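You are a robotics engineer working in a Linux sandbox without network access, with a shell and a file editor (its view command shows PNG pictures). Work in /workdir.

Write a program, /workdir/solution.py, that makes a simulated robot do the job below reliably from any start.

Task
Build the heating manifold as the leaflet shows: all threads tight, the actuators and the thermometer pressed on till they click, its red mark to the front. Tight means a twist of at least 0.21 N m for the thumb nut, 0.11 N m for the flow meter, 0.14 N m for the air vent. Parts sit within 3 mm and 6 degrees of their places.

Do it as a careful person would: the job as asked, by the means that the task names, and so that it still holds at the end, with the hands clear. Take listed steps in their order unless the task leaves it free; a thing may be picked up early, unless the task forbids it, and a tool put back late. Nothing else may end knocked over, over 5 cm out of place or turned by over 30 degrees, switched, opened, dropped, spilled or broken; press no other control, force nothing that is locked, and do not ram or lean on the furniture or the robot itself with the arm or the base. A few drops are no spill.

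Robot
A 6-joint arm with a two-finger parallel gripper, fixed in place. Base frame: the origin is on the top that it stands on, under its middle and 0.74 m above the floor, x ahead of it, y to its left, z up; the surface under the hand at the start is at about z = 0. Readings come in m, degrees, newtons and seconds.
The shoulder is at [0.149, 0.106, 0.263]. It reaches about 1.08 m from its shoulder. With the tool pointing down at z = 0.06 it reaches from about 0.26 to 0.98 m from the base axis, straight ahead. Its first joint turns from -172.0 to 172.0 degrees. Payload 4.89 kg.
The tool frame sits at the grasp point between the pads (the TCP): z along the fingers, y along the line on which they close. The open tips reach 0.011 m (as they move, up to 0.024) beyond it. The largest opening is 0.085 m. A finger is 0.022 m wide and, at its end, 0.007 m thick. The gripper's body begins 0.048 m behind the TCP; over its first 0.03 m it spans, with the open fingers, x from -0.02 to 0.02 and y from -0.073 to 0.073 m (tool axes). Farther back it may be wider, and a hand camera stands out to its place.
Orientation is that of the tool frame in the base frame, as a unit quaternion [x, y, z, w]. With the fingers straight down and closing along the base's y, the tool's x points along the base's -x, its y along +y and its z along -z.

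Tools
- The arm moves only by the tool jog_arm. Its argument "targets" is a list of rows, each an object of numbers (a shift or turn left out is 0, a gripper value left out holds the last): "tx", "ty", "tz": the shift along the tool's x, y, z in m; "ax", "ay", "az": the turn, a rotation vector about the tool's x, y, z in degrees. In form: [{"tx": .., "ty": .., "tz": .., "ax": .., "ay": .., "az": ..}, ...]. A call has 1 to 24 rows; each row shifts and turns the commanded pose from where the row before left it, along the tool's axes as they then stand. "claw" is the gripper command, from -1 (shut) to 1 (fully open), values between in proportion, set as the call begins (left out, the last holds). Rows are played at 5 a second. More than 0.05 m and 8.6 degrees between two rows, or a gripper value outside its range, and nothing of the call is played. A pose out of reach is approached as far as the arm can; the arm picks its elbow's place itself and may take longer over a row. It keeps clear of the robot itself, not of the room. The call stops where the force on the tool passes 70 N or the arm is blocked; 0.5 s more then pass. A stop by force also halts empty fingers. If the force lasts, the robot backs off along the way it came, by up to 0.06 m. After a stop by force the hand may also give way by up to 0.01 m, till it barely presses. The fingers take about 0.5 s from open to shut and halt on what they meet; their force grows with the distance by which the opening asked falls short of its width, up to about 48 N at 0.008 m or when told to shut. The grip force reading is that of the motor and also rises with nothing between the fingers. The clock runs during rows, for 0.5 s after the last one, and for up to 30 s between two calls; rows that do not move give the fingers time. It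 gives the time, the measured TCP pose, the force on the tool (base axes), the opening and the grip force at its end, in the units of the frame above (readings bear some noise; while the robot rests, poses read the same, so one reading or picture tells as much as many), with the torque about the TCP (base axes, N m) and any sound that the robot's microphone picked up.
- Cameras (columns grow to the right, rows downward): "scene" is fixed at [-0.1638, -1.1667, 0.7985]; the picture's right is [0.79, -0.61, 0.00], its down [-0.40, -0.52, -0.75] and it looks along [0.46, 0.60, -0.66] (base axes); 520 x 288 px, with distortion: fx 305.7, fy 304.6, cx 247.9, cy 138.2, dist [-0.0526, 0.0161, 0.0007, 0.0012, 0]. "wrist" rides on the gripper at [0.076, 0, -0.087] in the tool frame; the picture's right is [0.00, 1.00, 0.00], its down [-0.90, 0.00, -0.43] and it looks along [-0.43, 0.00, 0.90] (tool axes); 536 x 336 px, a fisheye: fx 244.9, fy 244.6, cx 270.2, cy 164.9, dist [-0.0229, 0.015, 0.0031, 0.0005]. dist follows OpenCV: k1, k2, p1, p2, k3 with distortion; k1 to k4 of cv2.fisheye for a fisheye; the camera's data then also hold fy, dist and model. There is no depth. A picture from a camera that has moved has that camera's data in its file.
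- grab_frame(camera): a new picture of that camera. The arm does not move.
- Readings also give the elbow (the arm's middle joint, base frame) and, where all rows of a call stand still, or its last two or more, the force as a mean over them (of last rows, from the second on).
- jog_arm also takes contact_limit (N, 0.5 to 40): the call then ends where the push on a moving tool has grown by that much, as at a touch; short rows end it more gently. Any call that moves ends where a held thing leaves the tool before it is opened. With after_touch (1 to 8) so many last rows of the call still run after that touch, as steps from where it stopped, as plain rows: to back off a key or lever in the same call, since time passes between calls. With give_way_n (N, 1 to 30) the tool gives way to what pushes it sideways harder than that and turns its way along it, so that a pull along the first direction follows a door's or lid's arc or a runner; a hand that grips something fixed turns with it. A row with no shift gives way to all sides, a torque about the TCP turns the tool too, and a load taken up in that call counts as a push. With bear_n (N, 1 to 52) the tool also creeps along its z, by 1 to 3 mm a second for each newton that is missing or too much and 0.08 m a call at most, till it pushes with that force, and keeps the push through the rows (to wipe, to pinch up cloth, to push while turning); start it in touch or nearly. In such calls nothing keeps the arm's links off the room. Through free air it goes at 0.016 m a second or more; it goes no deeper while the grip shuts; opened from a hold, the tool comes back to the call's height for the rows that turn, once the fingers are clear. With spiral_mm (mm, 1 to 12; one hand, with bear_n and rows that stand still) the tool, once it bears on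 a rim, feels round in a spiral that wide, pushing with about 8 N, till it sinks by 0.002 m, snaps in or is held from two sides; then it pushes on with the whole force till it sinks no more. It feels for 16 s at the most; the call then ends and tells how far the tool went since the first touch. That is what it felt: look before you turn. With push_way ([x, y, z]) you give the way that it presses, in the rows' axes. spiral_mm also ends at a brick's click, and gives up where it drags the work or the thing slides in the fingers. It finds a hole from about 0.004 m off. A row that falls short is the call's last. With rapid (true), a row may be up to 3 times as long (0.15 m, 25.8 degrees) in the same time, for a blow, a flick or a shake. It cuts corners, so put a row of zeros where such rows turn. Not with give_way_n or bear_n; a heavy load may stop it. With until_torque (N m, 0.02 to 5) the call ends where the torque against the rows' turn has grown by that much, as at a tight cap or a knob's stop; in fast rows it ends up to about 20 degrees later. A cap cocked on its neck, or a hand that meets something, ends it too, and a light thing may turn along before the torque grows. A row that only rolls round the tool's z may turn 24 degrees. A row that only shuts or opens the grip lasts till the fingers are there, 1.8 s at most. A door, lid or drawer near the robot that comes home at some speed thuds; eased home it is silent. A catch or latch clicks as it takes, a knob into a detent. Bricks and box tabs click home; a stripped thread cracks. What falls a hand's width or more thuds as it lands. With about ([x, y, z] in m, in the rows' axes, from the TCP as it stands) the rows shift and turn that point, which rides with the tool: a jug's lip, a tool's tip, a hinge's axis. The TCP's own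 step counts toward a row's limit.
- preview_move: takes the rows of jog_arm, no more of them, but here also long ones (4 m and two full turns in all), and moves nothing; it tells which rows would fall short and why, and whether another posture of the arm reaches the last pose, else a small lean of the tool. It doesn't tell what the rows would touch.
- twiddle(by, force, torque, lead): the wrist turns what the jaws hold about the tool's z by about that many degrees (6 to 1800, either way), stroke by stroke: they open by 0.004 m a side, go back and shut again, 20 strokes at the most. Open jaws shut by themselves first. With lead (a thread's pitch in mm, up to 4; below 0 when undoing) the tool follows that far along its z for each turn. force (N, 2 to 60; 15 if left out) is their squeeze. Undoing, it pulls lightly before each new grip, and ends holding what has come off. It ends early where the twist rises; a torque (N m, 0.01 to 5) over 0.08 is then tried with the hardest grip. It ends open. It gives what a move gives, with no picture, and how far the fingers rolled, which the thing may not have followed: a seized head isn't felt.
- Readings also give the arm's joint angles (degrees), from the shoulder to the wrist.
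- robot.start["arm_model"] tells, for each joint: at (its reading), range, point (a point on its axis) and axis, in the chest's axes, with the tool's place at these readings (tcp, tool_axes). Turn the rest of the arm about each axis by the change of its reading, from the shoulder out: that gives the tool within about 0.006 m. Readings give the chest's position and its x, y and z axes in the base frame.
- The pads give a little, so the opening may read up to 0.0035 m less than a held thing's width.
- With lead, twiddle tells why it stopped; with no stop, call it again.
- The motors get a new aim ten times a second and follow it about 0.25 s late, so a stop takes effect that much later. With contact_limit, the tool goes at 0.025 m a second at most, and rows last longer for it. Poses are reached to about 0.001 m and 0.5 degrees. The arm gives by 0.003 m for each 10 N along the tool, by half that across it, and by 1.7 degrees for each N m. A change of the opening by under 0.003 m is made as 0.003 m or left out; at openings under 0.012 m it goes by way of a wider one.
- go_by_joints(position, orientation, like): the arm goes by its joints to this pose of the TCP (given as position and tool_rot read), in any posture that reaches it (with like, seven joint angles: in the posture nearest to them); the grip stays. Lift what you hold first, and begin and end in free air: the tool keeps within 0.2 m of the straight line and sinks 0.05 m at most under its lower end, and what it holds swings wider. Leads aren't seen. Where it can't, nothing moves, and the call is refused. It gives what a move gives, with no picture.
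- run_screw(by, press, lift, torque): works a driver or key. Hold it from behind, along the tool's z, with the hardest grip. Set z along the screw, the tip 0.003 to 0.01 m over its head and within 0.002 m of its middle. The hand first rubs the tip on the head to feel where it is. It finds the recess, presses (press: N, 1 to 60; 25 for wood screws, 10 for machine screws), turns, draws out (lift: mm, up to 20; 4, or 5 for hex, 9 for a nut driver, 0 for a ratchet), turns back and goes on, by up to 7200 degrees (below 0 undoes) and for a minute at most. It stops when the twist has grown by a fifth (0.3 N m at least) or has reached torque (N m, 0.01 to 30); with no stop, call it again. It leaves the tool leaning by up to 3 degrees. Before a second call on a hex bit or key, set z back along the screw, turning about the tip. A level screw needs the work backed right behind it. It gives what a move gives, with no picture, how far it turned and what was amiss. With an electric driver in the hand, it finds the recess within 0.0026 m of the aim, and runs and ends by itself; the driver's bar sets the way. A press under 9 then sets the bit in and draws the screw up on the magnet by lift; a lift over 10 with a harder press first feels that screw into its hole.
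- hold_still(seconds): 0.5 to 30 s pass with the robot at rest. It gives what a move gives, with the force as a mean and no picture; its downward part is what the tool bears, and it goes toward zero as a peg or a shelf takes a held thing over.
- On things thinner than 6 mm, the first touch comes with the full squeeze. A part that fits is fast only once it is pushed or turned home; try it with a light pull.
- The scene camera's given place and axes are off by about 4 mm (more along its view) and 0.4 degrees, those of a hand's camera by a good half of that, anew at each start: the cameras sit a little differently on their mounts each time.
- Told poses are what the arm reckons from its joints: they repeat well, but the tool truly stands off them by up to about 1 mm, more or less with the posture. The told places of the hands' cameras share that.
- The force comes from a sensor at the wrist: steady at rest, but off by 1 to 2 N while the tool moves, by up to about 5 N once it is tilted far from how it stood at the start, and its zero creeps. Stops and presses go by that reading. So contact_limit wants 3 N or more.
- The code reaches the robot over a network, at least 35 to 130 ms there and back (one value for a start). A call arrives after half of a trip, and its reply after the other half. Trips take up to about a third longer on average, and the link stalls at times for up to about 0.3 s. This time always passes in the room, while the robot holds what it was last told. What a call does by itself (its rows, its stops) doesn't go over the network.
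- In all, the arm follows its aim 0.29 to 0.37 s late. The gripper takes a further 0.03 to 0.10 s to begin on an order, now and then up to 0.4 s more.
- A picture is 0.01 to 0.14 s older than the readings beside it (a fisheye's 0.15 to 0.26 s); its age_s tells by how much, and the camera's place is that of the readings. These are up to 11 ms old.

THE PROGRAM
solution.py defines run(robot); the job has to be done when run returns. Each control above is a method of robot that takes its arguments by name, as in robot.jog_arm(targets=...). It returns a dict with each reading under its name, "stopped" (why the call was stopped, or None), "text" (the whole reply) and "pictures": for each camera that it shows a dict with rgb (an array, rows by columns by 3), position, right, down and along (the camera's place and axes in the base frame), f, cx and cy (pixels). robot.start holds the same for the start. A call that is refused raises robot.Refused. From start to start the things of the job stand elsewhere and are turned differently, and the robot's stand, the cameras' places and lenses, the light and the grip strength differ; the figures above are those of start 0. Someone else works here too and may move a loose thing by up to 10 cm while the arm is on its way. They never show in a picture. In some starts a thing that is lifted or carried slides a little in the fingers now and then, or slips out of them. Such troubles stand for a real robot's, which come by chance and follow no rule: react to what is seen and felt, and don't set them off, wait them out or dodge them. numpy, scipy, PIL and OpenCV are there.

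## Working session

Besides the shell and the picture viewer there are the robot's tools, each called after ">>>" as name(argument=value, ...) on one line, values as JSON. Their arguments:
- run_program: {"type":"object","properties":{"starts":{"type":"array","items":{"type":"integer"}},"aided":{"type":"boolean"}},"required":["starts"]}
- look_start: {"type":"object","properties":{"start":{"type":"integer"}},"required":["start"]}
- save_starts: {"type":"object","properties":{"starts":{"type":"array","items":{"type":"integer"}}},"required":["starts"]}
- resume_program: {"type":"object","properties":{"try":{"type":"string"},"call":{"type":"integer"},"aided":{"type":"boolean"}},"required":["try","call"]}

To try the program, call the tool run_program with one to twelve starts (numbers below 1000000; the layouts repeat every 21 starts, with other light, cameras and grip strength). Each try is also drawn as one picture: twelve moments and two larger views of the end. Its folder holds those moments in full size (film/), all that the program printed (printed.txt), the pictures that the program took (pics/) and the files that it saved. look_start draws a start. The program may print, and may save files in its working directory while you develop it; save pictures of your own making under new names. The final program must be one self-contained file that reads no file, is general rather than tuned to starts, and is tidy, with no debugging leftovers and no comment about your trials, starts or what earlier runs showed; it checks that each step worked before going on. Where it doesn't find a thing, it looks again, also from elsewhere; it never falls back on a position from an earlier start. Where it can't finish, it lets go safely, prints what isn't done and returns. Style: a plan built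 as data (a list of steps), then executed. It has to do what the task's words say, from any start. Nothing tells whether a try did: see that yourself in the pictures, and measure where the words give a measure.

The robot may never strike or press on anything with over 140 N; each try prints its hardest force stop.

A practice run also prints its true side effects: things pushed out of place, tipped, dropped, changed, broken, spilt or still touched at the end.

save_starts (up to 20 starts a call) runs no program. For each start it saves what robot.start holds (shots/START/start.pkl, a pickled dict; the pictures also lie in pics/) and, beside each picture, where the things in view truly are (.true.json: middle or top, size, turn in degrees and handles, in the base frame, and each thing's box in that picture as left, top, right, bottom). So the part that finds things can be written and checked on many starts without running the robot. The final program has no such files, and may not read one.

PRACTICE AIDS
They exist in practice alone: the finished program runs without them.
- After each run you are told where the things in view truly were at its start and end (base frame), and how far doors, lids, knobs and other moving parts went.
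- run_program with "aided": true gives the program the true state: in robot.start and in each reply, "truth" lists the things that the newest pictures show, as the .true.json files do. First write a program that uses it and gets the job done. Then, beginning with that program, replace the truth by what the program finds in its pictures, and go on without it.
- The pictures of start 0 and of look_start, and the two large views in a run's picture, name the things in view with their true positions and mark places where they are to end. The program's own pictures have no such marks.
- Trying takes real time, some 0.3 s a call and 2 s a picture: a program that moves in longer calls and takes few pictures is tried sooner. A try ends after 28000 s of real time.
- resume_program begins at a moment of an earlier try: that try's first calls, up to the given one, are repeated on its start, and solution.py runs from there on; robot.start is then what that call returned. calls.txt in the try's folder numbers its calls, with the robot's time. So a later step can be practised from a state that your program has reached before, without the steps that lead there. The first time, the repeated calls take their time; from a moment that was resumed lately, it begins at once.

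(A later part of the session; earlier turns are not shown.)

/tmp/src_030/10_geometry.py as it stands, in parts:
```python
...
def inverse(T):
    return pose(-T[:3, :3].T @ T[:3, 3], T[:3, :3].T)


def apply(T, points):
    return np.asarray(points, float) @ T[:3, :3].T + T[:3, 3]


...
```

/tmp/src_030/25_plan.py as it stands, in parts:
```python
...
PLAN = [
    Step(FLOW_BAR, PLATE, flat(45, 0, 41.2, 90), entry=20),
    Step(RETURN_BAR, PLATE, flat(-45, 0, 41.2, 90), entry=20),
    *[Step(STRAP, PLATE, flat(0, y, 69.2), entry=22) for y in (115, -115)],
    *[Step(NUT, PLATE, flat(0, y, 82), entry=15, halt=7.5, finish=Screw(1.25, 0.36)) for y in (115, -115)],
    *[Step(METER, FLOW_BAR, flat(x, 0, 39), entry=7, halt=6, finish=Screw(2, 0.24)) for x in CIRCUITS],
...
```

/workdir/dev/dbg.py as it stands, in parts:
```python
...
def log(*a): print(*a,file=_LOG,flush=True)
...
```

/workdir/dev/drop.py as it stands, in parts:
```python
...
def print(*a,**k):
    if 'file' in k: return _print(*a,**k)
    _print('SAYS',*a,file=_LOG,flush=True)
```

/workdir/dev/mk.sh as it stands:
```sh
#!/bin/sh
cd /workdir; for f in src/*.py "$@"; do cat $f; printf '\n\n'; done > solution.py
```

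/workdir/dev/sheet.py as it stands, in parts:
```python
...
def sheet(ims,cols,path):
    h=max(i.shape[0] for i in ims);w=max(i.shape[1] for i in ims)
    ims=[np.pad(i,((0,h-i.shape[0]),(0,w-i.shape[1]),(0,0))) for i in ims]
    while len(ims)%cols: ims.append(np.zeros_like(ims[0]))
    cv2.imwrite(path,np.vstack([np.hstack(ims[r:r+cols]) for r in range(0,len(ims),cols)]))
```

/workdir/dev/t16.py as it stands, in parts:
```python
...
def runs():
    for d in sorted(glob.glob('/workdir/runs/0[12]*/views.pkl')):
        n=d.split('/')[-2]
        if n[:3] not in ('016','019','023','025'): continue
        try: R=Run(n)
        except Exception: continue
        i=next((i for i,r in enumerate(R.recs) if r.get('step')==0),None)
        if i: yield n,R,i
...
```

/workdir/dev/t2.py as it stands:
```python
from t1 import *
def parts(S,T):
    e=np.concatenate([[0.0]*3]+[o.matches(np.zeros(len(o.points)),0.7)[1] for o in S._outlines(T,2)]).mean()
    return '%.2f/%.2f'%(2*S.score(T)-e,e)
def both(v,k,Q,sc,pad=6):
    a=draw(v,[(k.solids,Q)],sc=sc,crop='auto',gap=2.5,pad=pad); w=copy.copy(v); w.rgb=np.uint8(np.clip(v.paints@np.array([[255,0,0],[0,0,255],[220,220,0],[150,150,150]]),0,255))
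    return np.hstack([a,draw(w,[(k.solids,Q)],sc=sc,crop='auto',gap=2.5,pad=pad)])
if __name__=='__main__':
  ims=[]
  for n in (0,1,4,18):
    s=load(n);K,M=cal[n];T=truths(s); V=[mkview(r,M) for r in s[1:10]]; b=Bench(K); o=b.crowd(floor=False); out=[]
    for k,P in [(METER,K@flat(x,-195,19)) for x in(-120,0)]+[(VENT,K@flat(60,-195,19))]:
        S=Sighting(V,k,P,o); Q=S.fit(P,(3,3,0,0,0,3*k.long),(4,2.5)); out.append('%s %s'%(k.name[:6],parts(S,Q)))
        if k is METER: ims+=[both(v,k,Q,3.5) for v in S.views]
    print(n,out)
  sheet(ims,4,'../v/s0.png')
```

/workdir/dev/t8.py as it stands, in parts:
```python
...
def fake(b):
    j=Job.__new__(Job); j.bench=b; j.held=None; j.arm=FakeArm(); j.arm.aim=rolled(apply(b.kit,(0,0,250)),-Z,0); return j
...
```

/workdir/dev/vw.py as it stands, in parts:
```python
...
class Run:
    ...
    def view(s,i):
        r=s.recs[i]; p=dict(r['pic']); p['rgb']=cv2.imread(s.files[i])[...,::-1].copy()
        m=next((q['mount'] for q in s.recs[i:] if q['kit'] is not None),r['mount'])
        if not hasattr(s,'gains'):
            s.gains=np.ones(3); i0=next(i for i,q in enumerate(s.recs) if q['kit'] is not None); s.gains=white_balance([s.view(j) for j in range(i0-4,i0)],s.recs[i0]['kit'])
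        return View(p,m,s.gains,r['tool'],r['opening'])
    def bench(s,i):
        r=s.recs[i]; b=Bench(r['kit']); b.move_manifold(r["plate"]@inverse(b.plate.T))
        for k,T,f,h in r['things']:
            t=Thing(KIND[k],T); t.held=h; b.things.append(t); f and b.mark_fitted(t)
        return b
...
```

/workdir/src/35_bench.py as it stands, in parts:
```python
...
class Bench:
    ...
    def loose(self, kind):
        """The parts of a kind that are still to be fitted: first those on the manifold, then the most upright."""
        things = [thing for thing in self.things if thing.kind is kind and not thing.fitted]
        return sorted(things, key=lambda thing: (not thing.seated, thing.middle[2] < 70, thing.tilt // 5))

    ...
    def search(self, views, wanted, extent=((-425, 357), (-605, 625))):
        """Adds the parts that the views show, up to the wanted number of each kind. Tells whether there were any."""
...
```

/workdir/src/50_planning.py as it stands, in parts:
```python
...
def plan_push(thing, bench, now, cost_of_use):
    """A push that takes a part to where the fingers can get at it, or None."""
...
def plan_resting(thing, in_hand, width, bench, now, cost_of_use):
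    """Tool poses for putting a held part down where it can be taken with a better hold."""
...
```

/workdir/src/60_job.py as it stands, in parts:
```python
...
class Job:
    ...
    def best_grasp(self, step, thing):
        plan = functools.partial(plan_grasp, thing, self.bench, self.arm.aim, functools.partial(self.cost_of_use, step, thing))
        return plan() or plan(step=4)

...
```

```bash
cd /workdir; cat dev/st.sh; for s in 81 82 84 85 86 87 88 93; do echo == $s; grep -E "SAYS|DROPPED|FAILED|^STEP" runs/031_start$s/log.txt | awk '/^STEP/{st=$2; next} {print st": "$0}' | cut -c1-110 | uniq -c; done
```

```text
#!/bin/sh
# st.sh run step [width] [lines]: events of one step
awk -v s=$2 '/^STEP/{on=($2==s)} on' /workdir/runs/$1/log.txt | awk '/^ #/{n=$1; if ($2=="look") l=$3; if ($2 " " $3 ~ /claw|twiddle|press|feel_round/ || $0 ~ /passed its limit|leant/ && $0 !~ /recover>claw|let_go>claw/) print; next} {print (/refresh|search|sits/ ? " v" l : "") $0}' | sed 's/>follow//; s/\.0\([],]\)/\1/g; s/-0\([],]\)/0\1/g; s/, /,/g; s/the commanded pose is now the measured one//; s/  */ /g; s/^SAYS [a-z ]*:/!!/; s/refresh [a-z ]*/r /; s/fetch>//; s/hardest press of base,trunk or arm so far: [0-9]* N//' | cut -c1-${3:-130} | head -${4:-45}
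== 81
      1 0: DROPPED flow bar 9 20 [28.0, 102.0, 173.0]
      1 0: SAYS flow bar: dropped
      1 1: DROPPED return bar 6 22 [-8.0, 232.0, 175.0]
      1 1: SAYS return bar: dropped
      1 1: SAYS return bar: it isn't where it was
      1 2: SAYS clamp strap: it isn't where it was
      1 2: SAYS clamp strap: it slipped out of the fingers
      1 2: SAYS clamp strap: the fingers missed it
      1 2: DROPPED clamp strap 17 19 [-1.0, 115.0, 141.0]
      1 2: SAYS clamp strap: dropped
      1 6: DROPPED flow meter 17 25 [124.0, -32.0, 150.0]
      1 6: SAYS flow meter: dropped
      1 12: DROPPED air vent 18 27 [-126.0, 21.0, 149.0]
      1 12: SAYS air vent: dropped
      1 13: DROPPED thermometer 22 25 [43.0, 74.0, 167.0]
      1 13: SAYS thermometer: dropped
      1 13: SAYS thermometer: it had to be pushed out of a tight place
      2 13: SAYS thermometer: there is none that the hand can get at
      3 13: SAYS thermometer: it is nowhere to be seen
      1 13: FAILED 13 the thermometer could not be fitted
      1 15: DROPPED adapter ring 19 22 [-72.0, -25.0, 134.0]
      1 15: SAYS adapter ring: dropped
      1 17: SAYS valve actuator: it slipped out of the fingers
      1 18: DROPPED valve actuator 24 30 [-73.0, -24.0, 195.0]
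      1 18: SAYS valve actuator: dropped
      1 19: DROPPED valve actuator 9 16 [-98.0, -77.0, 193.0]
      1 19: SAYS valve actuator: dropped
      1 19: SAYS cpu 703
== 82
      1 0: DROPPED flow bar 1 20 [8.0, 246.0, 174.0]
      1 0: SAYS flow bar: dropped
      1 1: DROPPED return bar 4 22 [-0.0, 279.0, 172.0]
      1 1: SAYS return bar: dropped
      1 1: SAYS return bar: it slipped out of the fingers
      1 3: SAYS clamp strap: it slipped in the fingers
      1 3: SAYS clamp strap: it slipped out of the fingers
      1 5: DROPPED thumb nut 22 33 [126.0, -175.0, 133.0]
      1 5: SAYS thumb nut: dropped
      1 7: SAYS flow meter: it slipped out of the fingers
      1 8: DROPPED flow meter 21 26 [125.0, -74.0, 152.0]
      1 8: SAYS flow meter: dropped
      1 13: DROPPED thermometer 5 25 [119.0, -194.0, 184.0]
      1 13: SAYS thermometer: dropped
      1 14: DROPPED adapter ring 22 28 [-70.0, 26.0, 173.0]
      1 14: SAYS adapter ring: dropped
      1 15: DROPPED adapter ring 17 23 [-124.0, -25.0, 131.0]
      1 15: SAYS adapter ring: dropped
      1 18: DROPPED valve actuator 3 28 [-7.0, -381.0, 194.0]
      1 18: SAYS valve actuator: dropped
      1 18: SAYS cpu 109
== 84
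      1 1: DROPPED return bar 17 22 [-43.0, -1.0, 174.0]
      1 1: SAYS return bar: dropped
      6 1: SAYS return bar: there is no place to put it down
      1 1: FAILED 1 the return bar could not be fitted
      1 1: SAYS cpu 132
== 85
      1 0: DROPPED flow bar 10 20 [31.0, 82.0, 176.0]
      1 0: SAYS flow bar: dropped
      6 0: SAYS flow bar: it isn't where it was
      1 0: FAILED 0 the flow bar could not be fitted
      1 0: SAYS cpu 542
== 86
      1 1: DROPPED return bar 15 23 [-36.0, 41.0, 176.0]
      1 1: SAYS return bar: dropped
      1 3: DROPPED clamp strap 17 36 [135.0, 33.0, 136.0]
      1 3: SAYS clamp strap: dropped
      1 3: SAYS clamp strap: the fingers missed it
      4 3: SAYS clamp strap: it isn't where it was
      1 3: SAYS clamp strap: the fingers missed it
      1 3: FAILED 3 the clamp strap could not be fitted
      1 6: DROPPED flow meter 9 25 [79.0, -179.0, 146.0]
      1 6: SAYS flow meter: dropped
      1 7: DROPPED flow meter 15 27 [127.0, -176.0, 148.0]
      1 7: SAYS flow meter: dropped
      1 7: SAYS flow meter: there is none that the hand can get at
      7 8: SAYS flow meter: there is none that the hand can get at
      1 8: FAILED 8 the flow meter could not be fitted
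      1 8: SAYS cpu 431
== 87
      1 1: SAYS return bar: it slipped out of the fingers
      1 2: DROPPED clamp strap 8 18 [-21.0, 277.0, 116.0]
      1 2: SAYS clamp strap: dropped
      1 5: DROPPED thumb nut 10 21 [13.0, -192.0, 135.0]
      1 5: SAYS thumb nut: dropped
      6 5: SAYS thumb nut: there is none that the hand can get at
      1 5: FAILED 5 the thumb nut could not be fitted
      1 8: DROPPED flow meter 22 24 [45.0, -75.0, 153.0]
      1 8: SAYS flow meter: dropped
      1 11: DROPPED lock ring 27 30 [72.0, -76.0, 188.0]
      1 11: SAYS lock ring: dropped
      1 12: DROPPED air vent 25 27 [-44.0, 75.0, 161.0]
      1 12: SAYS air vent: dropped
      1 13: DROPPED thermometer 22 25 [43.0, 74.0, 166.0]
      1 13: SAYS thermometer: dropped
      1 13: SAYS thermometer: it isn't where it was
      5 13: SAYS thermometer: it is nowhere to be seen
      1 13: FAILED 13 the thermometer could not be fitted
      1 13: SAYS cpu 468
== 88
      1 0: DROPPED flow bar 8 20 [26.0, 122.0, 175.0]
      1 0: SAYS flow bar: dropped
      1 5: SAYS thumb nut: there is none that the hand can get at
      1 5: SAYS thumb nut: the fingers missed it
      5 5: SAYS thumb nut: there is none that the hand can get at
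      1 5: FAILED 5 the thumb nut could not be fitted
      1 6: DROPPED flow meter 24 26 [42.0, 24.0, 153.0]
      1 6: SAYS flow meter: dropped
      1 8: DROPPED flow meter 22 24 [41.0, -73.0, 152.0]
      1 8: SAYS flow meter: dropped
      1 11: DROPPED lock ring 3 28 [-188.0, -73.0, 107.0]
      1 11: SAYS lock ring: dropped
      1 12: DROPPED air vent 24 27 [-72.0, 77.0, 159.0]
      1 12: SAYS air vent: dropped
      1 13: DROPPED thermometer 10 24 [121.0, -59.0, 183.0]
      1 13: SAYS thermometer: dropped
      1 14: SAYS adapter ring: it slipped out of the fingers
      1 15: DROPPED adapter ring 6 22 [-53.0, -259.0, 106.0]
      1 15: SAYS adapter ring: dropped
      1 16: SAYS adapter ring: the fingers missed it
      1 16: SAYS adapter ring: it isn't where it was
      1 16: SAYS adapter ring: there is none that the hand can get at
      1 16: SAYS adapter ring: the fingers missed it
      1 17: SAYS valve actuator: it slipped out of the fingers
      1 17: SAYS cpu 364
== 93
      1 1: SAYS return bar: it slipped out of the fingers
      1 2: DROPPED clamp strap 6 16 [-125.0, 174.0, 131.0]
      1 2: SAYS clamp strap: dropped
      1 2: SAYS clamp strap: it slipped out of the fingers
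      1 3: SAYS clamp strap: the fingers missed it
      1 3: SAYS clamp strap: it isn't where it was
      1 3: SAYS clamp strap: there is none that the hand can get at
      1 3: DROPPED clamp strap 24 26 [-0.0, -115.0, 135.0]
      1 3: SAYS clamp strap: dropped
      1 5: DROPPED thumb nut 2 19 [156.0, -242.0, 126.0]
      1 5: SAYS thumb nut: dropped
      1 6: DROPPED flow meter 23 25 [46.0, 25.0, 154.0]
      1 6: SAYS flow meter: dropped
      1 8: DROPPED flow meter 25 29 [97.0, -73.0, 151.0]
      1 8: SAYS flow meter: dropped
      1 8: SAYS flow meter: it slipped in the fingers
      1 13: DROPPED thermometer 17 23 [71.0, 76.0, 182.0]
      1 13: SAYS thermometer: dropped
      1 14: DROPPED adapter ring 17 25 [-125.0, 26.0, 173.0]
      1 14: SAYS adapter ring: dropped
      1 15: DROPPED adapter ring 11 19 [-130.0, -80.0, 126.0]
      1 15: SAYS adapter ring: dropped
      1 18: SAYS valve actuator: it slipped out of the fingers
      1 18: SAYS cpu 159
```

```bash
cd /workdir; dev/st.sh 031_start88 5 150 40; cat dev/vw.py dev/show.py
```

```text
STEP 5 thumb nut cpu 138
 v44 r 0.82 [183,-223,15] true-est [0.7,-1.4,-1.7] tilt 66/66
 v45 r 0.83 [183,-223,13] true-est [1.2,-1.5,-0.4] tilt 66/66
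!! there is none that the hand can get at
 v46 r 0.84 [182,-223,13] true-est [1.5,-1.3,-0.3] tilt 66/66
 v47 r 0.84 [182,-224,13] true-est [1.7,-1.2,0] tilt 66/66
 v48 r 0.84 [182,-224,13] true-est [1.7,-1.2,0] tilt 66/66
 #238 t632 take>claw [183,-227.5,43.1] r-99 l12 F [0,-1,5] w24.3/19 
 #239 t634 take>claw [183.3,-227.7,44.5] r-99 l12 F [0,-1,1] w43.5/0 
!! the fingers missed it
 v53 search 5 missing [] flow m 0.88 [-118,-194,49] t0 | valve 0.87 [-88,-399,37] t0 | valve 0.85 [101,-393,37] t0 | lock r 0.82 [-82,-327,23] t0 | va
 v54 r 0.82 [189,-221,16] true-est [0.3,-2.3,-1.8] tilt 91/90
 v55 r 0.80 [188,-222,14] true-est [0.8,-1.5,-0.1] tilt 90/90
!! there is none that the hand can get at
 v56 r 0.83 [188,-222,15] true-est [0.6,-1.5,-0.7] tilt 90/90
 v57 r 0.82 [188,-223,14] true-est [0.9,-1.2,0.4] tilt 90/90
!! there is none that the hand can get at
 v62 search 5 missing [] flow m 0.88 [-118,-194,49] t0 | valve 0.88 [-87,-398,37] t0 | valve 0.83 [102,-394,37] t0 | lock r 0.82 [-82,-327,23] t0 | va
 v63 r 0.76 [187,-223,15] true-est [2.1,-0.9,-0.7] tilt 89/90
 v64 r 0.78 [188,-223,12] true-est [1.1,-0.5,2.1] tilt 89/90
!! there is none that the hand can get at
 v65 r 0.82 [188,-222,15] true-est [0.9,-2,-1.2] tilt 90/90
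 v66 r 0.80 [188,-222,14] true-est [1.1,-1.5,-0.3] tilt 90/90
!! there is none that the hand can get at
 v71 search 5 missing [] valve 0.87 [-88,-399,37] t0 | flow m 0.86 [-118,-195,49] t0 | valve 0.84 [101,-394,37] t0 | flow m 0.84 [-59,-194,49] t0 | lo
 v72 r 0.83 [188,-222,15] true-est [0.4,-1.8,-0.8] tilt 90/90
 v73 r 0.82 [188,-223,14] true-est [0.9,-1.2,0.3] tilt 90/90
!! there is none that the hand can get at
FAILED 5 the thumb nut could not be fitted
from t2 import *
KIND={k.name:k for k in WANT}
class Run:
    def __init__(s,name):
        s.dir=glob.glob(f'/workdir/runs/{name}')[0]; s.recs=pickle.load(open(s.dir+'/views.pkl','rb')); s.files=sorted(glob.glob(s.dir+'/pics/*_wrist.png'),key=lambda f:int(f.split('/')[-1].split('_')[0]))[1:]; assert len(s.files)==len(s.recs),(len(s.files),len(s.recs))
    def view(s,i):
        r=s.recs[i]; p=dict(r['pic']); p['rgb']=cv2.imread(s.files[i])[...,::-1].copy()
        m=next((q['mount'] for q in s.recs[i:] if q['kit'] is not None),r['mount'])
        if not hasattr(s,'gains'):
            s.gains=np.ones(3); i0=next(i for i,q in enumerate(s.recs) if q['kit'] is not None); s.gains=white_balance([s.view(j) for j in range(i0-4,i0)],s.recs[i0]['kit'])
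        return View(p,m,s.gains,r['tool'],r['opening'])
    def bench(s,i):
        r=s.recs[i]; b=Bench(r['kit']); b.move_manifold(r["plate"]@inverse(b.plate.T))
        for k,T,f,h in r['things']:
            t=Thing(KIND[k],T); t.held=h; b.things.append(t); f and b.mark_fitted(t)
        return b
    def target(s,i,b):
        r=s.recs[i]; aim=apply(r['tool'],(0,0,70)); return min([t for t in b.things if t.kind is PLAN[r['step']].kind],key=lambda t:np.linalg.norm(t.middle-aim))
# show.py run view... : raw views (crop centre) side by side
from vw import *
R=Run(sys.argv[1]); ims=[]
for i in map(int,sys.argv[2:]):
    v=R.view(i); im=cv2.resize(v.rgb[...,::-1],None,fx=1.5,fy=1.5,interpolation=cv2.INTER_CUBIC); cv2.putText(im,'%d %s'%(i,R.recs[i]['who'][-30:]),(3,14),0,0.5,(0,255,255),1); ims.append(im)
sheet(ims,2,'../v/s0.png')
```

```bash
cd /workdir/dev; export OMP_NUM_THREADS=1 OPENBLAS_NUM_THREADS=1; python show.py 031_start88 44 45 54 55; grep -n "^STEP 5" -A45 ../runs/031_start88/log.txt | cut -c1-200 | tail -22
```

```text
256- #239 t634 fetch>take>claw [183.3, -227.7, 44.5] r-99 l12 F [0.0, -1.0, 1.0] w43.5/0 
257- #240 t636 fetch>take>withdraw>follow [179.9, -235.6, 79.9] r-99 l12 F [-0.0, -1.0, -0.0] w43.5/0 
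258-SAYS thumb nut: the fingers missed it
259- #242 t641 recover>survey>look_at>travel>follow [2.4, 464.9, 237.8] r49 l0 F [-0.0, -2.0, -0.0] w0.0/31 
260- #243 look 49 recover>survey>look_at
261- #245 t644 recover>survey>look_at>travel>follow [2.1, 264.9, 238.8] r25 l0 F [-0.0, -1.0, 0.0] w0.0/31 
262- #246 look 50 recover>survey>look_at
263- #248 t646 recover>survey>look_at>travel>follow [-149.3, 24.9, 239.0] r-2 l0 F [-0.0, -1.0, -0.0] w0.0/31 
264- #249 look 51 recover>survey>look_at
265- #251 t649 recover>survey>look_at>travel>follow [-149.7, -254.1, 240.2] r-2 l0 F [-0.0, -0.0, 0.0] w0.0/31 
266- #252 look 52 recover>survey>look_at
267- #254 t652 recover>survey>look_at>travel>follow [70.4, -255.0, 240.6] r14 l0 F [-0.0, -1.0, 0.0] w0.0/31 
268- #255 look 53 recover>survey>look_at
269-  search 5 missing [] flow m 0.88 [-118.0, -194.0, 49.0] t0 | valve  0.87 [-88.0, -399.0, 37.0] t0 | valve  0.85 [101.0, -393.0, 37.0] t0 | lock r 0.82 [-82.0, -327.0, 23.0] t0 | valve  0.80 [-9.0
270- #257 t668 fetch>approach>look_at>travel>follow [181.4, -232.1, 90.7] r52 l0 F [-0.0, -1.0, 0.0] w0.0/31 
271- #258 look 54 fetch>approach>look_at
272-  refresh thumb nut 0.82 [189.0, -221.0, 16.0] true-est [0.3, -2.3, -1.8] tilt 91/90
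273- #260 t672 fetch>approach>look_at>travel>follow [184.1, -232.6, 90.8] r42 l0 F [0.0, -1.0, 0.0] w0.0/32 
274- #261 look 55 fetch>approach>look_at
275-  refresh thumb nut 0.80 [188.0, -222.0, 14.0] true-est [0.8, -1.5, -0.1] tilt 90/90
276-SAYS thumb nut: there is none that the hand can get at
277- #263 t680 fetch>approach>look_at>travel>follow [183.5, -233.4, 89.8] r42 l0 F [0.0, -1.0, 0.0] w0.0/31 
```

View /workdir/v/s0.png

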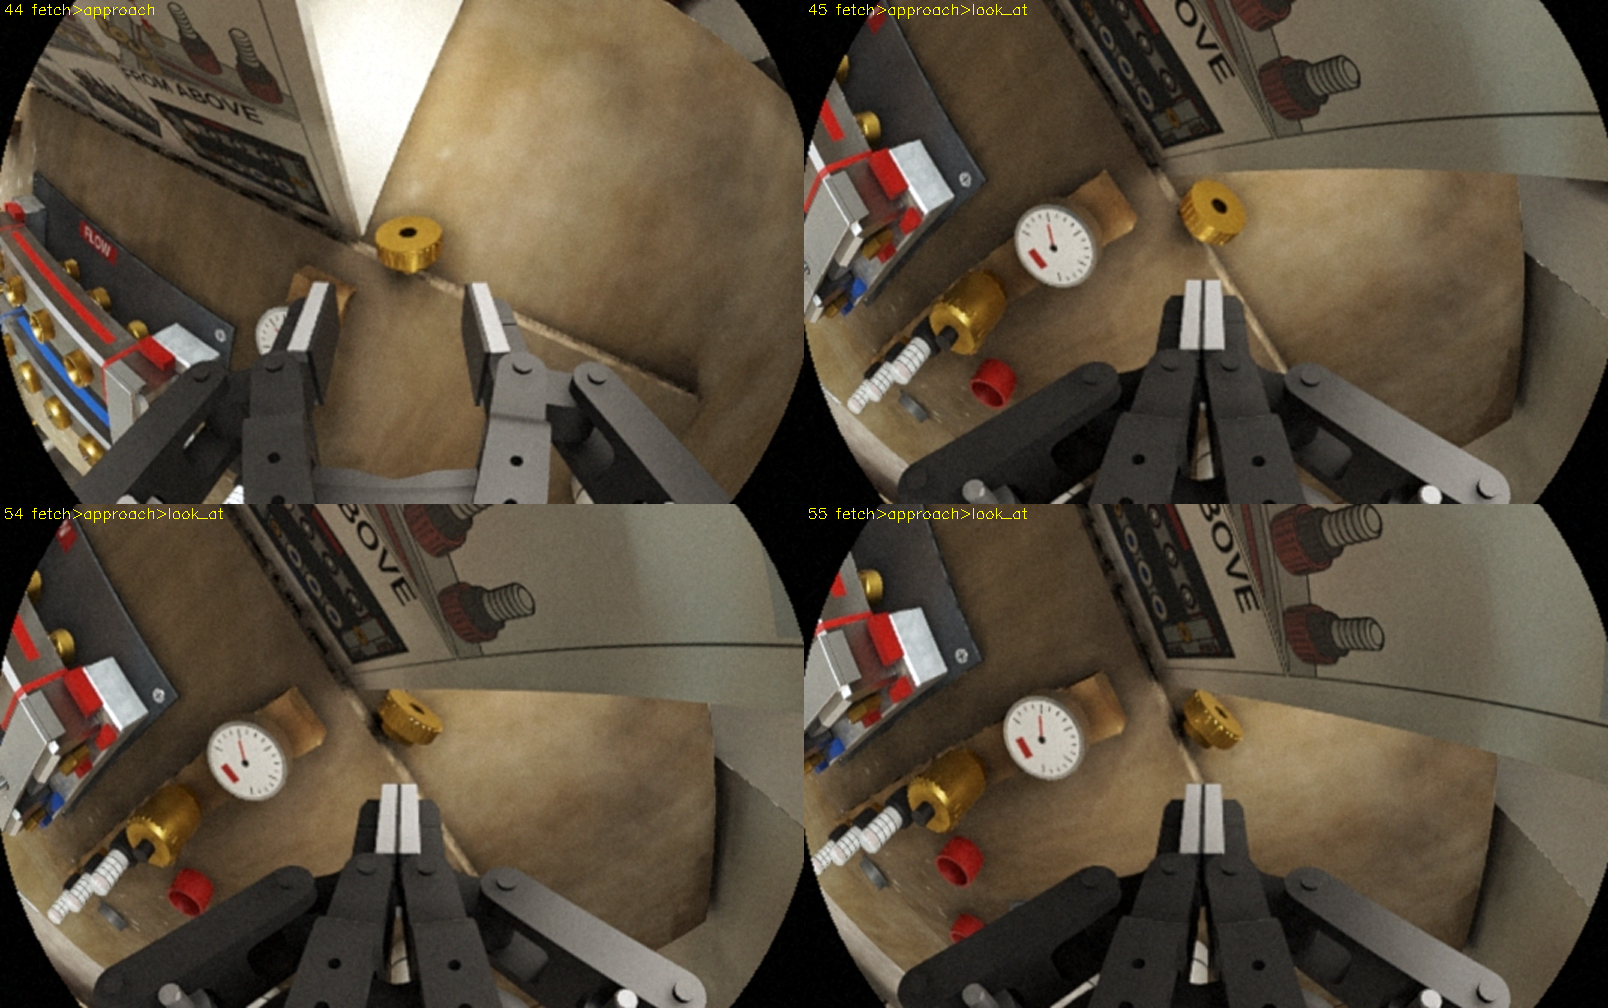

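```bash
cd /workdir/dev; export OMP_NUM_THREADS=1 OPENBLAS_NUM_THREADS=1; ./mk.sh; cat > e.py <<'E'
from t8 import *
from vw import Run
R=Run('031_start88'); g=plan_resting.__globals__; F=list(g['FENCE'])
for i in (44,45,46,47,48,49,55,56,57,58):
  for fence in (1,0):
    g['FENCE'][:]=F*fence
    b=R.bench(i); j=fake(b); j.setbacks=Counter(); st=PLAN[5]; th=b.loose(st.kind)[0]; K=inverse(b.kit)
    gr=j.best_grasp(st,th); t0=time.time()
    print(i,fence,np.round(apply(K,th.middle),1),np.round((K@th.T)[:3,2],2),gr and ('l%d c%d u%d w%.0f gap %.1f'%(gr.grip.lean,gr.grip.cost,gr.use,gr.grip.width,(gr.opening-gr.grip.width)/2),np.round((K@gr.tool)[:3,2],2),np.round((K@gr.tool)[:3,1],2)),end=' ')
    if fence and not gr:
        p=plan_push(th,b,j.arm.aim,functools.partial(j.cost_of_use,st,th)); print('push',p and [np.round(apply(K,p[0][:3,3])),np.round(K[:3,:3]@p[1])],end='')
    print(flush=True)
E
python e.py; grep -l . ../runs/*_start{4,25,46,67}/log.txt 2>/dev/null | tail -5
```

```text
44 1 [ 179.7 -222.9   14.7] [0.91 0.34 0.26] ('l90 c112 u108 w30 gap 7.0', array([ 0.17,  0.26, -0.95]), array([ 0.39, -0.9 , -0.18])) 
44 0 [ 179.7 -222.9   14.7] [0.91 0.34 0.26] ('l90 c112 u108 w30 gap 7.0', array([ 0.17,  0.26, -0.95]), array([ 0.39, -0.9 , -0.18])) 
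45 1 [ 183.2 -223.4   14.6] [0.83 0.38 0.4 ] ('l90 c112 u108 w30 gap 7.0', array([ 0.3 ,  0.31, -0.9 ]), array([ 0.47, -0.87, -0.15])) 
45 0 [ 183.2 -223.4   14.6] [0.83 0.38 0.4 ] ('l90 c112 u108 w30 gap 7.0', array([ 0.3 ,  0.31, -0.9 ]), array([ 0.47, -0.87, -0.15])) 
46 1 [ 182.6 -223.3   13.4] [0.83 0.38 0.41] None push None
46 0 [ 182.6 -223.3   13.4] [0.83 0.38 0.41] None 
47 1 [ 182.4 -223.5   13.3] [0.83 0.4  0.4 ] ('l75 c112 u103 w30 gap 7.0', array([ 0.07,  0.19, -0.98]), array([-0.48,  0.87,  0.14])) 
47 0 [ 182.4 -223.5   13.3] [0.83 0.4  0.4 ] ('l75 c112 u103 w30 gap 7.0', array([ 0.07,  0.19, -0.98]), array([-0.48,  0.87,  0.14])) 
48 1 [ 182.1 -223.6   13. ] [0.83 0.38 0.41] ('l75 c108 u103 w30 gap 7.0', array([ 0.08,  0.2 , -0.98]), array([-0.47,  0.87,  0.14])) 
48 0 [ 182.1 -223.6   13. ] [0.83 0.38 0.41] ('l75 c108 u103 w30 gap 7.0', array([ 0.08,  0.2 , -0.98]), array([-0.47,  0.87,  0.14])) 
../runs/016_start4/log.txt
../runs/018_start4/log.txt
../runs/019_start4/log.txt
../runs/025_start25/log.txt
../runs/029_start67/log.txtTraceback (most recent call last):
  File "/workdir/dev/e.py", line 7, in <module>
    b=R.bench(i); j=fake(b); j.setbacks=Counter(); st=PLAN[5]; th=b.loose(st.kind)[0]; K=inverse(b.kit)
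                                                                  ~~~~~~~~~~~~~~~~^^^
IndexError: list index out of range
```

```bash
cd /workdir; for r in 019_start4 025_start25 029_start67; do echo == $r; dev/st.sh $r 5 150 14; done; grep -n "^STEP 5" -A24 runs/031_start88/log.txt | cut -c1-170 | tail -10
```

```text
== 019_start4
STEP 5 thumb nut cpu 42
 v28 r 0.77 [180,-226,15] true-est [0.6,1.1,-2.3] tilt 66/66
 v29 r 0.84 [181,-225,13] true-est [0.1,0.1,-0.5] tilt 67/66
 v30 r 0.84 [180,-225,13] true-est [0.1,0.1,-0.4] tilt 67/66
 #149 t399 take>claw [181.4,-229.5,45.1] r-99 l12 F [-1,1,4] w23.0/17 
 #150 t401 take>claw [181.2,-229.3,45.5] r-99 l12 F [-1,1,0] w43.2/0 
!! the fingers missed it
 v31 r 0.74 [180,-227,14] true-est [0.3,0,-0.9] tilt 64/65
 v32 r 0.82 [180,-227,14] true-est [0.5,0,-0.8] tilt 65/65
 v33 r 0.82 [180,-227,14] true-est [0.5,0,-0.8] tilt 65/65
 #167 t437 take>claw [179.2,-230.2,46.2] r-95 l12 F [-1,2,4] w22.7/17 
 #168 t440 take>claw [178.9,-230.3,47.5] r-95 l12 F [0,1,0] w43.2/0 
!! the fingers missed it
 v38 search 5 missing [] flow m 0.89 [-120,-195,49] t0 | flow m 0.84 [-60,-195,49] t0 | adapte 0.83 [127,-322,18] t0 | flow m 0.83 [0,-195,49] t0 | ai
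== 025_start25
STEP 5 thumb nut cpu 33
 v37 r 0.74 [180,-225,14] true-est [0.5,0.1,-0.4] tilt 66/66
 v38 r 0.80 [180,-226,13] true-est [0.4,0.3,-0.3] tilt 66/66
 v39 r 0.80 [180,-226,13] true-est [0.4,0.3,-0.3] tilt 66/66
 #163 t429 take>claw [179.7,-228,41.9] r-97 l10 F [0,0,0] w44.0/0 
!! the fingers missed it
 v40 r 0.80 [180,-226,14] true-est [0.4,0.4,-1.1] tilt 68/66
 v41 r 0.82 [180,-226,13] true-est [0.3,0.3,0.1] tilt 67/66
!! there is none that the hand can get at
 v46 search 5 missing [] flow m 0.87 [-120,-195,50] t0 | lock r 0.81 [-85,-328,23] t0 | valve 0.79 [-90,-399,37] t0 | air ve 0.78 [59,-195,48] t0 | fl
 v47 r 0.68 [181,-225,12] true-est [-0.5,-0.4,1.3] tilt 65/66
 v48 r 0.76 [180,-225,13] true-est [0.5,0.3,0.2] tilt 66/66
 v49 r 0.76 [180,-225,13] true-est [0.5,0.1,0.3] tilt 66/66
 #201 t511 take>claw [180.1,-229,40.5] r-98 l13 F [0,0,0] w27.5/46 
== 029_start67
STEP 5 thumb nut cpu 46
 v39 r 0.71 [180,-226,14] true-est [-0.3,0.4,-1] tilt 65/66
 v40 r 0.79 [181,-225,13] true-est [-0.7,-0.2,0] tilt 66/66
 v41 r 0.80 [181,-225,13] true-est [-0.6,-0.3,0.1] tilt 66/66
 #192 t472 take>claw [180.8,-229.5,39.8] r-98 l12 F [0,0,1] w42.9/0 
!! the fingers missed it
 v42 r 0.81 [180,-225,14] true-est [-0.2,-0.4,-1.3] tilt 65/66
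 v43 r 0.84 [181,-225,13] true-est [-0.7,-0.3,-0.3] tilt 65/66
!! there is none that the hand can get at
 v48 search 5 missing [] flow m 0.87 [-120,-195,50] t0 | valve 0.84 [-91,-400,37] t0 | flow m 0.82 [-60,-195,50] t0 | lock r 0.81 [-85,-328,23] t0 | a
 v49 r 0.71 [180,-225,14] true-est [-0.3,0.2,-1.1] tilt 64/66
 v50 r 0.78 [180,-225,13] true-est [-0.6,-0.1,-0.2] tilt 66/66
 v51 r 0.79 [180,-225,13] true-est [-0.5,-0.3,0] tilt 66/66
 #232 t563 take>claw [181.3,-228.6,39.7] r-99 l12 F [0,1,3] w27.8/49 
247- #231 look 48 fetch>approach
248-  refresh thumb nut 0.84 [182.0, -224.0, 13.0] true-est [1.7, -1.2, 0.0] tilt 66/66
249- #232 t623 fetch>take>advance>feel_to [182.5, -229.5, 50.3] r-99 l12 F [-0.0, -1.0, -0.0] w44.1/0 
250- #233 t624 fetch>take>advance>feel_to [182.5, -229.6, 47.6] r-99 l12 F [-0.0, -1.0, -0.0] w44.1/0 
251- #234 t626 fetch>take>advance>feel_to [182.1, -228.7, 45.7] r-99 l12 F [-0.0, -1.0, 0.0] w44.1/0 
252- #235 t628 fetch>take>advance>feel_to [183.0, -227.0, 37.4] r-99 l12 F [-2.0, -2.0, 2.0] w44.5/0 
253- #236 t629 fetch>take>back_off>follow [182.9, -226.8, 37.3] r-99 l12 F [-1.0, -1.0, 0.0] w44.1/0 
254- #237 t630 fetch>take>back_off>follow [183.1, -227.0, 39.4] r-99 l12 F [-1.0, -1.0, -0.0] w44.1/0 
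255- #238 t632 fetch>take>claw [183.0, -227.5, 43.1] r-99 l12 F [-0.0, -1.0, 5.0] w24.3/19 
256- #239 t634 fetch>take>claw [183.3, -227.7, 44.5] r-99 l12 F [0.0, -1.0, 1.0] w43.5/0 
```

```bash
cd /workdir; dev/st.sh 031_start87 5 140 14; dev/st.sh 031_start86 7 140 16 | tail -11; dev/st.sh 031_start86 3 140 34 | tail -28; dev/st.sh 031_start84 1 140 18 | tail -13
```

```text
STEP 5 thumb nut cpu 48
 v44 r 0.80 [55,-244,20] true-est [0.2,0,-0.1] tilt 0/0
 #226 t517 take>claw [55.4,-243.7,42.3] r43 l0 F [0,1,1] w29.4/42 
 took lean 0 cost 0 in hand [0,0,30.3]
DROPPED thumb nut 10 21 [13,-192,135]
 #231 t525 insert>travel>claw [13.5,-192.4,134.8] r-5 l0 F [1,0,1] w20.5/0 
!! dropped
 #233 t528 recover>claw [13.5,-192.3,134.8] r-5 l0 F [1,0,1] w35.5/0 
 newcomer [[22,-171,12]]
 v47 sits no 0.25
 v47 search 3 missing [] thumb 0.73 [22,-159,22] t31
 v48 r 0.73 [22,-158,22] true-est [1.4,-2.3,0.3] tilt 29/171
 v49 r 0.75 [23,-161,24] true-est [0.3,0.6,-2.5] tilt 162/171
!! there is none that the hand can get at
 #390 t838 insert>travel>claw [126.7,-176.2,148.1] r1 l0 F [-1,0,0] w12.4/0 
!! dropped
 #392 t841 recover>claw [126.7,-176.2,148.1] r1 l0 F [-1,0,0] w27.6/0 
 newcomer [[93,-169,12]]
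 bare
 v88 search 3 missing [] flow m 0.68 [35,-185,50] t0 | flow m 0.58 [90,-165,23] t87
 v90 search 5 missing [] flow m 0.68 [35,-185,50] t0 | flow m 0.62 [89,-166,27] t76
 v91 r 0.68 [38,-188,50] true-est [-3,3,8.5] tilt 0/0
 v92 r 0.68 [35,-185,50] true-est [-0.2,0.4,8.5] tilt 0/0
 v93 r 0.70 [38,-188,50] true-est [-3,3,8.5] tilt 0/0
 v94 r 0.60 [89,-165,25] true-est [1.6,1,-2.4] tilt 85/92
DROPPED clamp strap 17 36 [135,33,136]
 #153 t290 insert>travel>claw [135.4,33.2,136.4] r104 l4 F [0,-1,0] w14.3/0 
!! dropped
 #155 t292 recover>claw [135.4,33.2,136.4] r104 l4 F [0,-1,0] w29.5/0 
 newcomer [[177,121,3]]
 bare
 v35 search 3 missing [] clamp 0.73 [120,92,25] t40
 v36 r 0.65 [119,95,22] true-est [0.7,-2.7,3.8] tilt 0/51
 v37 r 0.55 [119,95,22] true-est [0.3,-2.9,3.8] tilt 0/51
 #177 t326 take>claw [118.3,94.9,43.1] r-89 l0 F [0,0,0] w14.9/0 
 #178 t327 take>claw [118.3,94.9,43.1] r-89 l0 F [0,0,0] w38.1/0 
!! the fingers missed it
 v38 r 0.52 [122,93,22] true-est [-3,0.3,3.8] tilt 180/69
 v39 r 0.41 [122,93,22] true-est [-3,0.3,3.8] tilt 180/69
 v41 r 0.45 [122,93,22] true-est [-3,0.3,3.8] tilt 180/69
 newcomer [[168,115,21]]
 bare
 v44 search 3 missing ['clamp strap'] 
 v46 search 5 missing [] clamp 0.67 [117,98,22] t18
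!! it isn't where it was
 v47 r 0.56 [123,89,22] true-est [-3.4,4.4,3.8] tilt 0/69
 v48 r 0.49 [123,89,22] true-est [-3.4,4.4,3.8] tilt 0/69
 v50 r 0.38 [123,89,22] true-est [-3.4,4.4,3.8] tilt 0/69
 newcomer [[165,115,28]]
 bare
 v53 search 3 missing ['clamp strap'] 
 v55 search 5 missing [] clamp 0.65 [115,98,22] t20
!! it isn't where it was
 #67 t122 insert>travel>claw [-43.4,-1.1,173.7] r8 l0 F [0,1,0] w26.4/0 
!! dropped
 #69 t126 recover>claw [-43.4,-1.1,173.6] r8 l0 F [0,1,0] w42.4/0 
 newcomer [[-22,-104,38]]
 v19 sits no 0.28
 v19 search 3 missing [] return 0.62 [-33,26,81] t23
 v20 r 0.66 [-37,30,69] true-est [-2.1,-6,-5.4] tilt 157/22
 v21 r 0.59 [-32,26,81] true-est [-0.8,-0.6,-1.3] tilt 22/22
 v22 r 0.67 [-37,30,69] true-est [-2.1,-6.1,-5.3] tilt 157/22
 #95 t210 take>claw [-27.4,32.1,92.8] r18 l23 F [0,1,1] w36.0/35 
 took lean 0 cost 150 in hand [0,0,0.3]
!! there is no place to put it down
!! there is no place to put it down
```

```bash
cd /workdir; dev/st.sh 031_start85 0 140 24 | tail -19; dev/st.sh 031_start81 13 140 30 | tail -25; dev/st.sh 031_start87 13 140 24 | tail -19
```

```text
 #44 t98 insert>travel>claw [31.2,81.9,175.4] r-8 l0 F [0,0,0] w26.4/0 
!! dropped
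 #46 t101 recover>claw [31.2,81.9,175.4] r-8 l0 F [0,0,0] w42.4/0 
 newcomer [[-330,206,0]]
 bare
 v13 search 1 missing ['flow bar'] 
 v15 search 3 missing [] flow b 0.59 [98,167,34] t178
 v16 r 0.56 [122,129,37] true-est [-38,52.3,-0.5] tilt 178/178
 v17 r 0.51 [122,129,37] true-est [-38,52.3,-0.5] tilt 178/178
 v19 r 0.52 [122,129,37] true-est [-38,52.3,-0.5] tilt 178/178
 newcomer [[162,70,61]]
 bare
 v22 search 3 missing [] flow b 0.56 [99,166,34] t178
!! it isn't where it was
 v23 r 0.50 [99,166,34] true-est [-4,-1,2.1] tilt 178/178
 v25 r 0.49 [99,166,34] true-est [-4,-1,2.1] tilt 178/178
 newcomer [[166,73,56]]
 bare
 v28 search 3 missing [] flow b 0.55 [98,166,34] t178
 #739 t1960 insert>travel>claw [42.6,74.2,167.1] r158 l0 F [0,1,0] w31.3/0 
!! dropped
 #741 t1962 recover>claw [42.7,74.3,167.1] r158 l0 F [0,1,0] w46.2/0 
 newcomer [[89,79,16]]
 bare
 v138 search 3 missing [] thermo 0.67 [72,72,29] t27
 v139 r 0.66 [73,69,29] no truth
 v140 r 0.69 [76,78,29] no truth
!! it had to be pushed out of a tight place
 v141 r 0.57 [71,80,28] no truth
 v142 r 0.58 [73,83,29] no truth
!! there is none that the hand can get at
 v143 r 0.59 [69,89,28] no truth
 v144 r 0.60 [73,68,30] no truth
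!! there is none that the hand can get at
 v149 search 5 missing ['thermometer'] valve 0.78 [-90,-399,37] t0 | adapte 0.72 [-104,-303,18] t0 | valve 0.71 [-1,-399,37] t0 | valve 0.70
 v155 search 11 missing ['thermometer'] valve 0.78 [-90,-399,37] t0 | adapte 0.72 [-104,-303,18] t0 | valve 0.71 [-1,-399,37] t0 | valve 0.7
 v160 search 5 missing ['thermometer'] 
 v166 search 11 missing ['thermometer'] 
!! it is nowhere to be seen
 v171 search 5 missing ['thermometer'] 
 v177 search 11 missing ['thermometer'] 
!! it is nowhere to be seen
 v182 search 5 missing ['thermometer'] valve 0.79 [-91,-400,37] t0 | valve 0.75 [89,-399,37] t0 | valve 0.72 [-1,-399,37] t0 | adapte 0.71 [
 v188 search 11 missing ['thermometer'] valve 0.79 [-91,-400,37] t0 | valve 0.75 [89,-399,37] t0 | valve 0.72 [-1,-399,37] t0 | adapte 0.71 
 #665 t1728 insert>travel>claw [43.4,73.6,165.9] r155 l0 F [0,-1,0] w31.4/0 
!! dropped
 #667 t1730 recover>claw [43.4,73.7,165.9] r155 l0 F [0,-1,0] w46.4/0 
 newcomer [[188,77,23]]
 bare
 v124 search 3 missing [] thermo 0.57 [202,80,21] t94
 v126 search 5 missing [] thermo 0.59 [200,81,20] t91
 v131 search 10 missing [] thermo 0.60 [203,87,17] t69
 v132 r 0.52 [203,87,17] no truth
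 v134 r 0.51 [203,87,17] no truth
 newcomer [[185,77,27]]
 bare
 v137 search 3 missing [] thermo 0.59 [202,81,21] t93
 v139 search 5 missing [] thermo 0.59 [202,81,21] t93
 v144 search 10 missing ['thermometer'] 
 v150 search 16 missing ['thermometer'] 
!! it isn't where it was
 v155 search 5 missing ['thermometer'] 
 v161 search 11 missing ['thermometer'] 
```

```bash
cd /workdir/dev; export OMP_NUM_THREADS=1 OPENBLAS_NUM_THREADS=1; cat > show2.py <<'E'
# show2.py run:view ...
from vw import *
ims=[]
for a in sys.argv[1:]:
    n,i=a.split(':'); R=Run(n); i=int(i); v=R.view(i); im=v.rgb[:, 40:-40, ::-1].copy(); im=cv2.resize(im,None,fx=1.15,fy=1.15,interpolation=cv2.INTER_CUBIC); cv2.putText(im,a,(3,14),0,0.5,(0,255,255),1); ims.append(im)
sheet(ims,3,'../v/s0.png')
E
python show2.py 031_start87:49 031_start86:37 031_start86:39 031_start84:21 031_start85:16 031_start85:23 031_start81:140 031_start87:132 031_start86:94
```

```text
(no output)
```

View /workdir/v/s0.png

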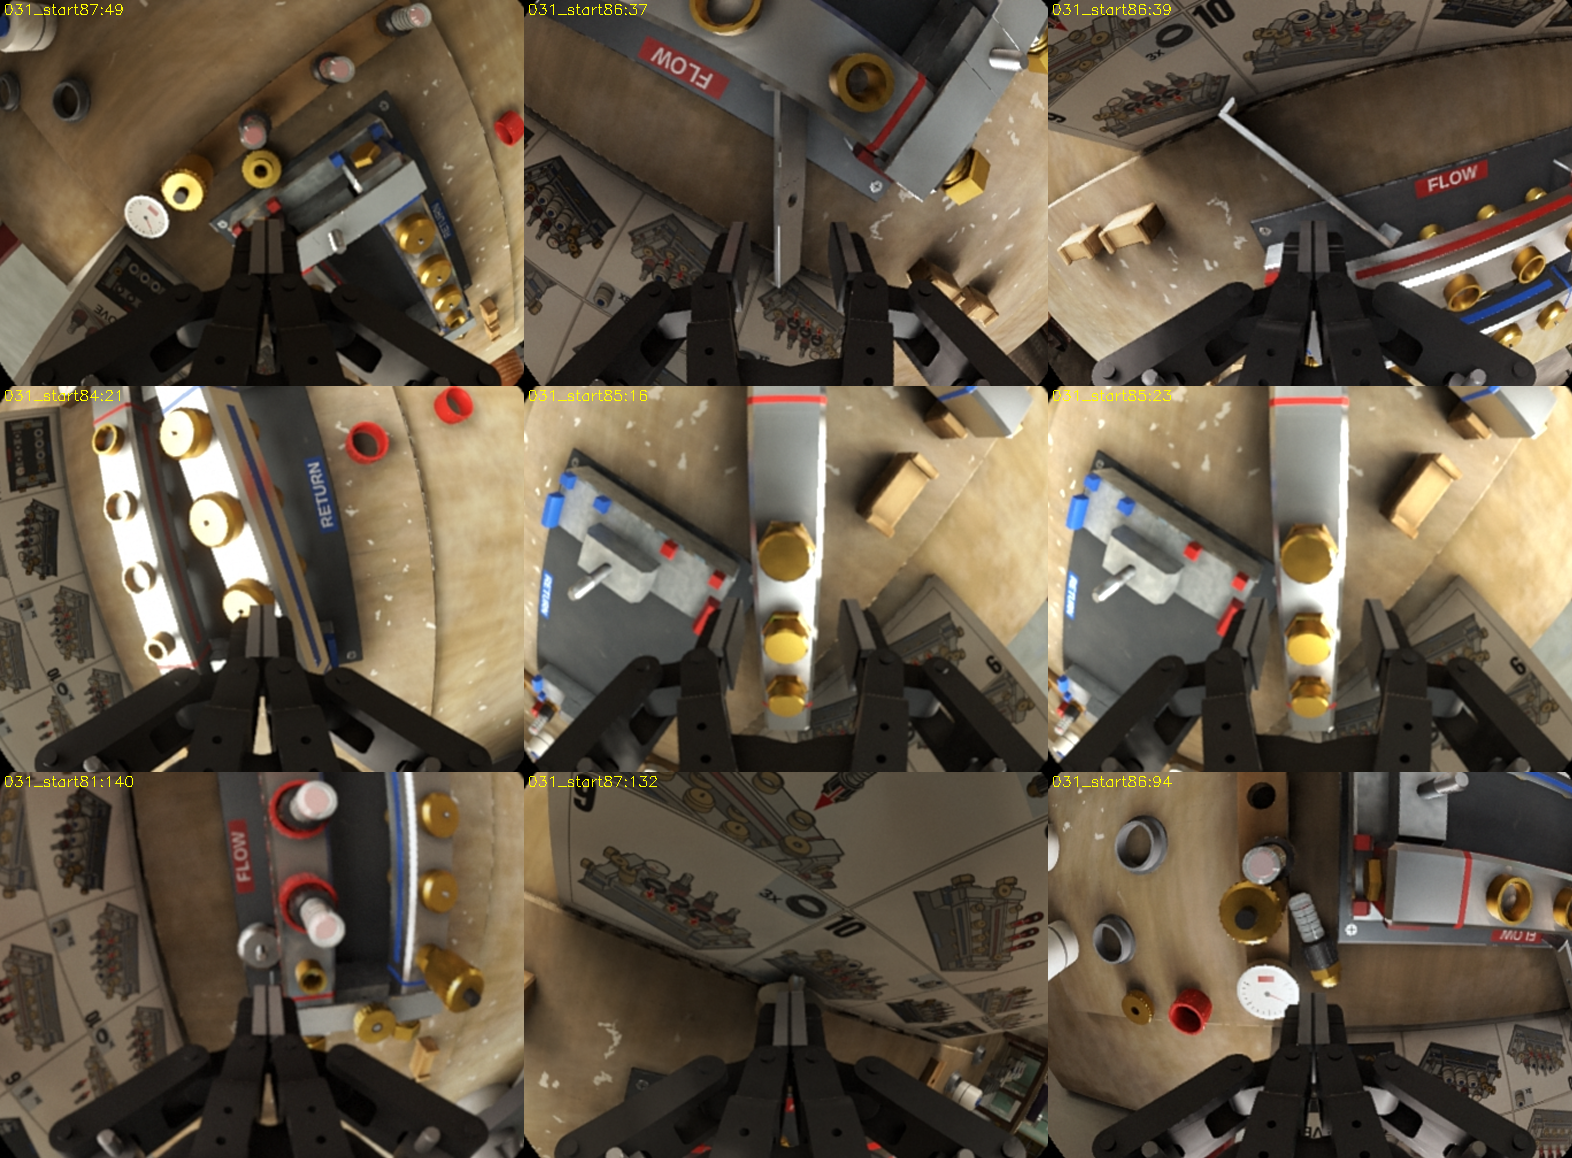

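```bash
cd /workdir; python - <<'E'
import glob,re,collections
slip=collections.Counter(); steps=collections.Counter(); miss=collections.defaultdict(list); runs=collections.Counter()
for f in sorted(glob.glob('runs/0[23]*_start*/log.txt')):
    r,s=re.search(r'(\d+)_start(\d+)',f).groups()
    if int(r)<24: continue
    st=None; dropped=False; runs[int(s)%21]+=1
    for l in open(f):
        if l.startswith('STEP'): st=int(l.split()[1]); dropped=False; name=' '.join(l.split()[2:4]); steps[name]+=1
        elif l.startswith('DROPPED'): dropped=True
        elif l.startswith('SAYS') and st is not None and st<30:
            if 'slipped' in l: slip[name]+=1; dropped=True
            elif not dropped and 'cpu' not in l: miss[int(s)%21,st].append(r+':'+' '.join(l.split(':')[1].split()[-3:]))
print({k:'%d/%d'%(slip[k],steps[k]) for k in steps})
for k in sorted(miss): print(k,'runs',runs[k[0]],collections.Counter(miss[k]).most_common())
E
```

```text
Traceback (most recent call last):
  File "<stdin>", line 12, in <module>
IndexError: list index out of range
```

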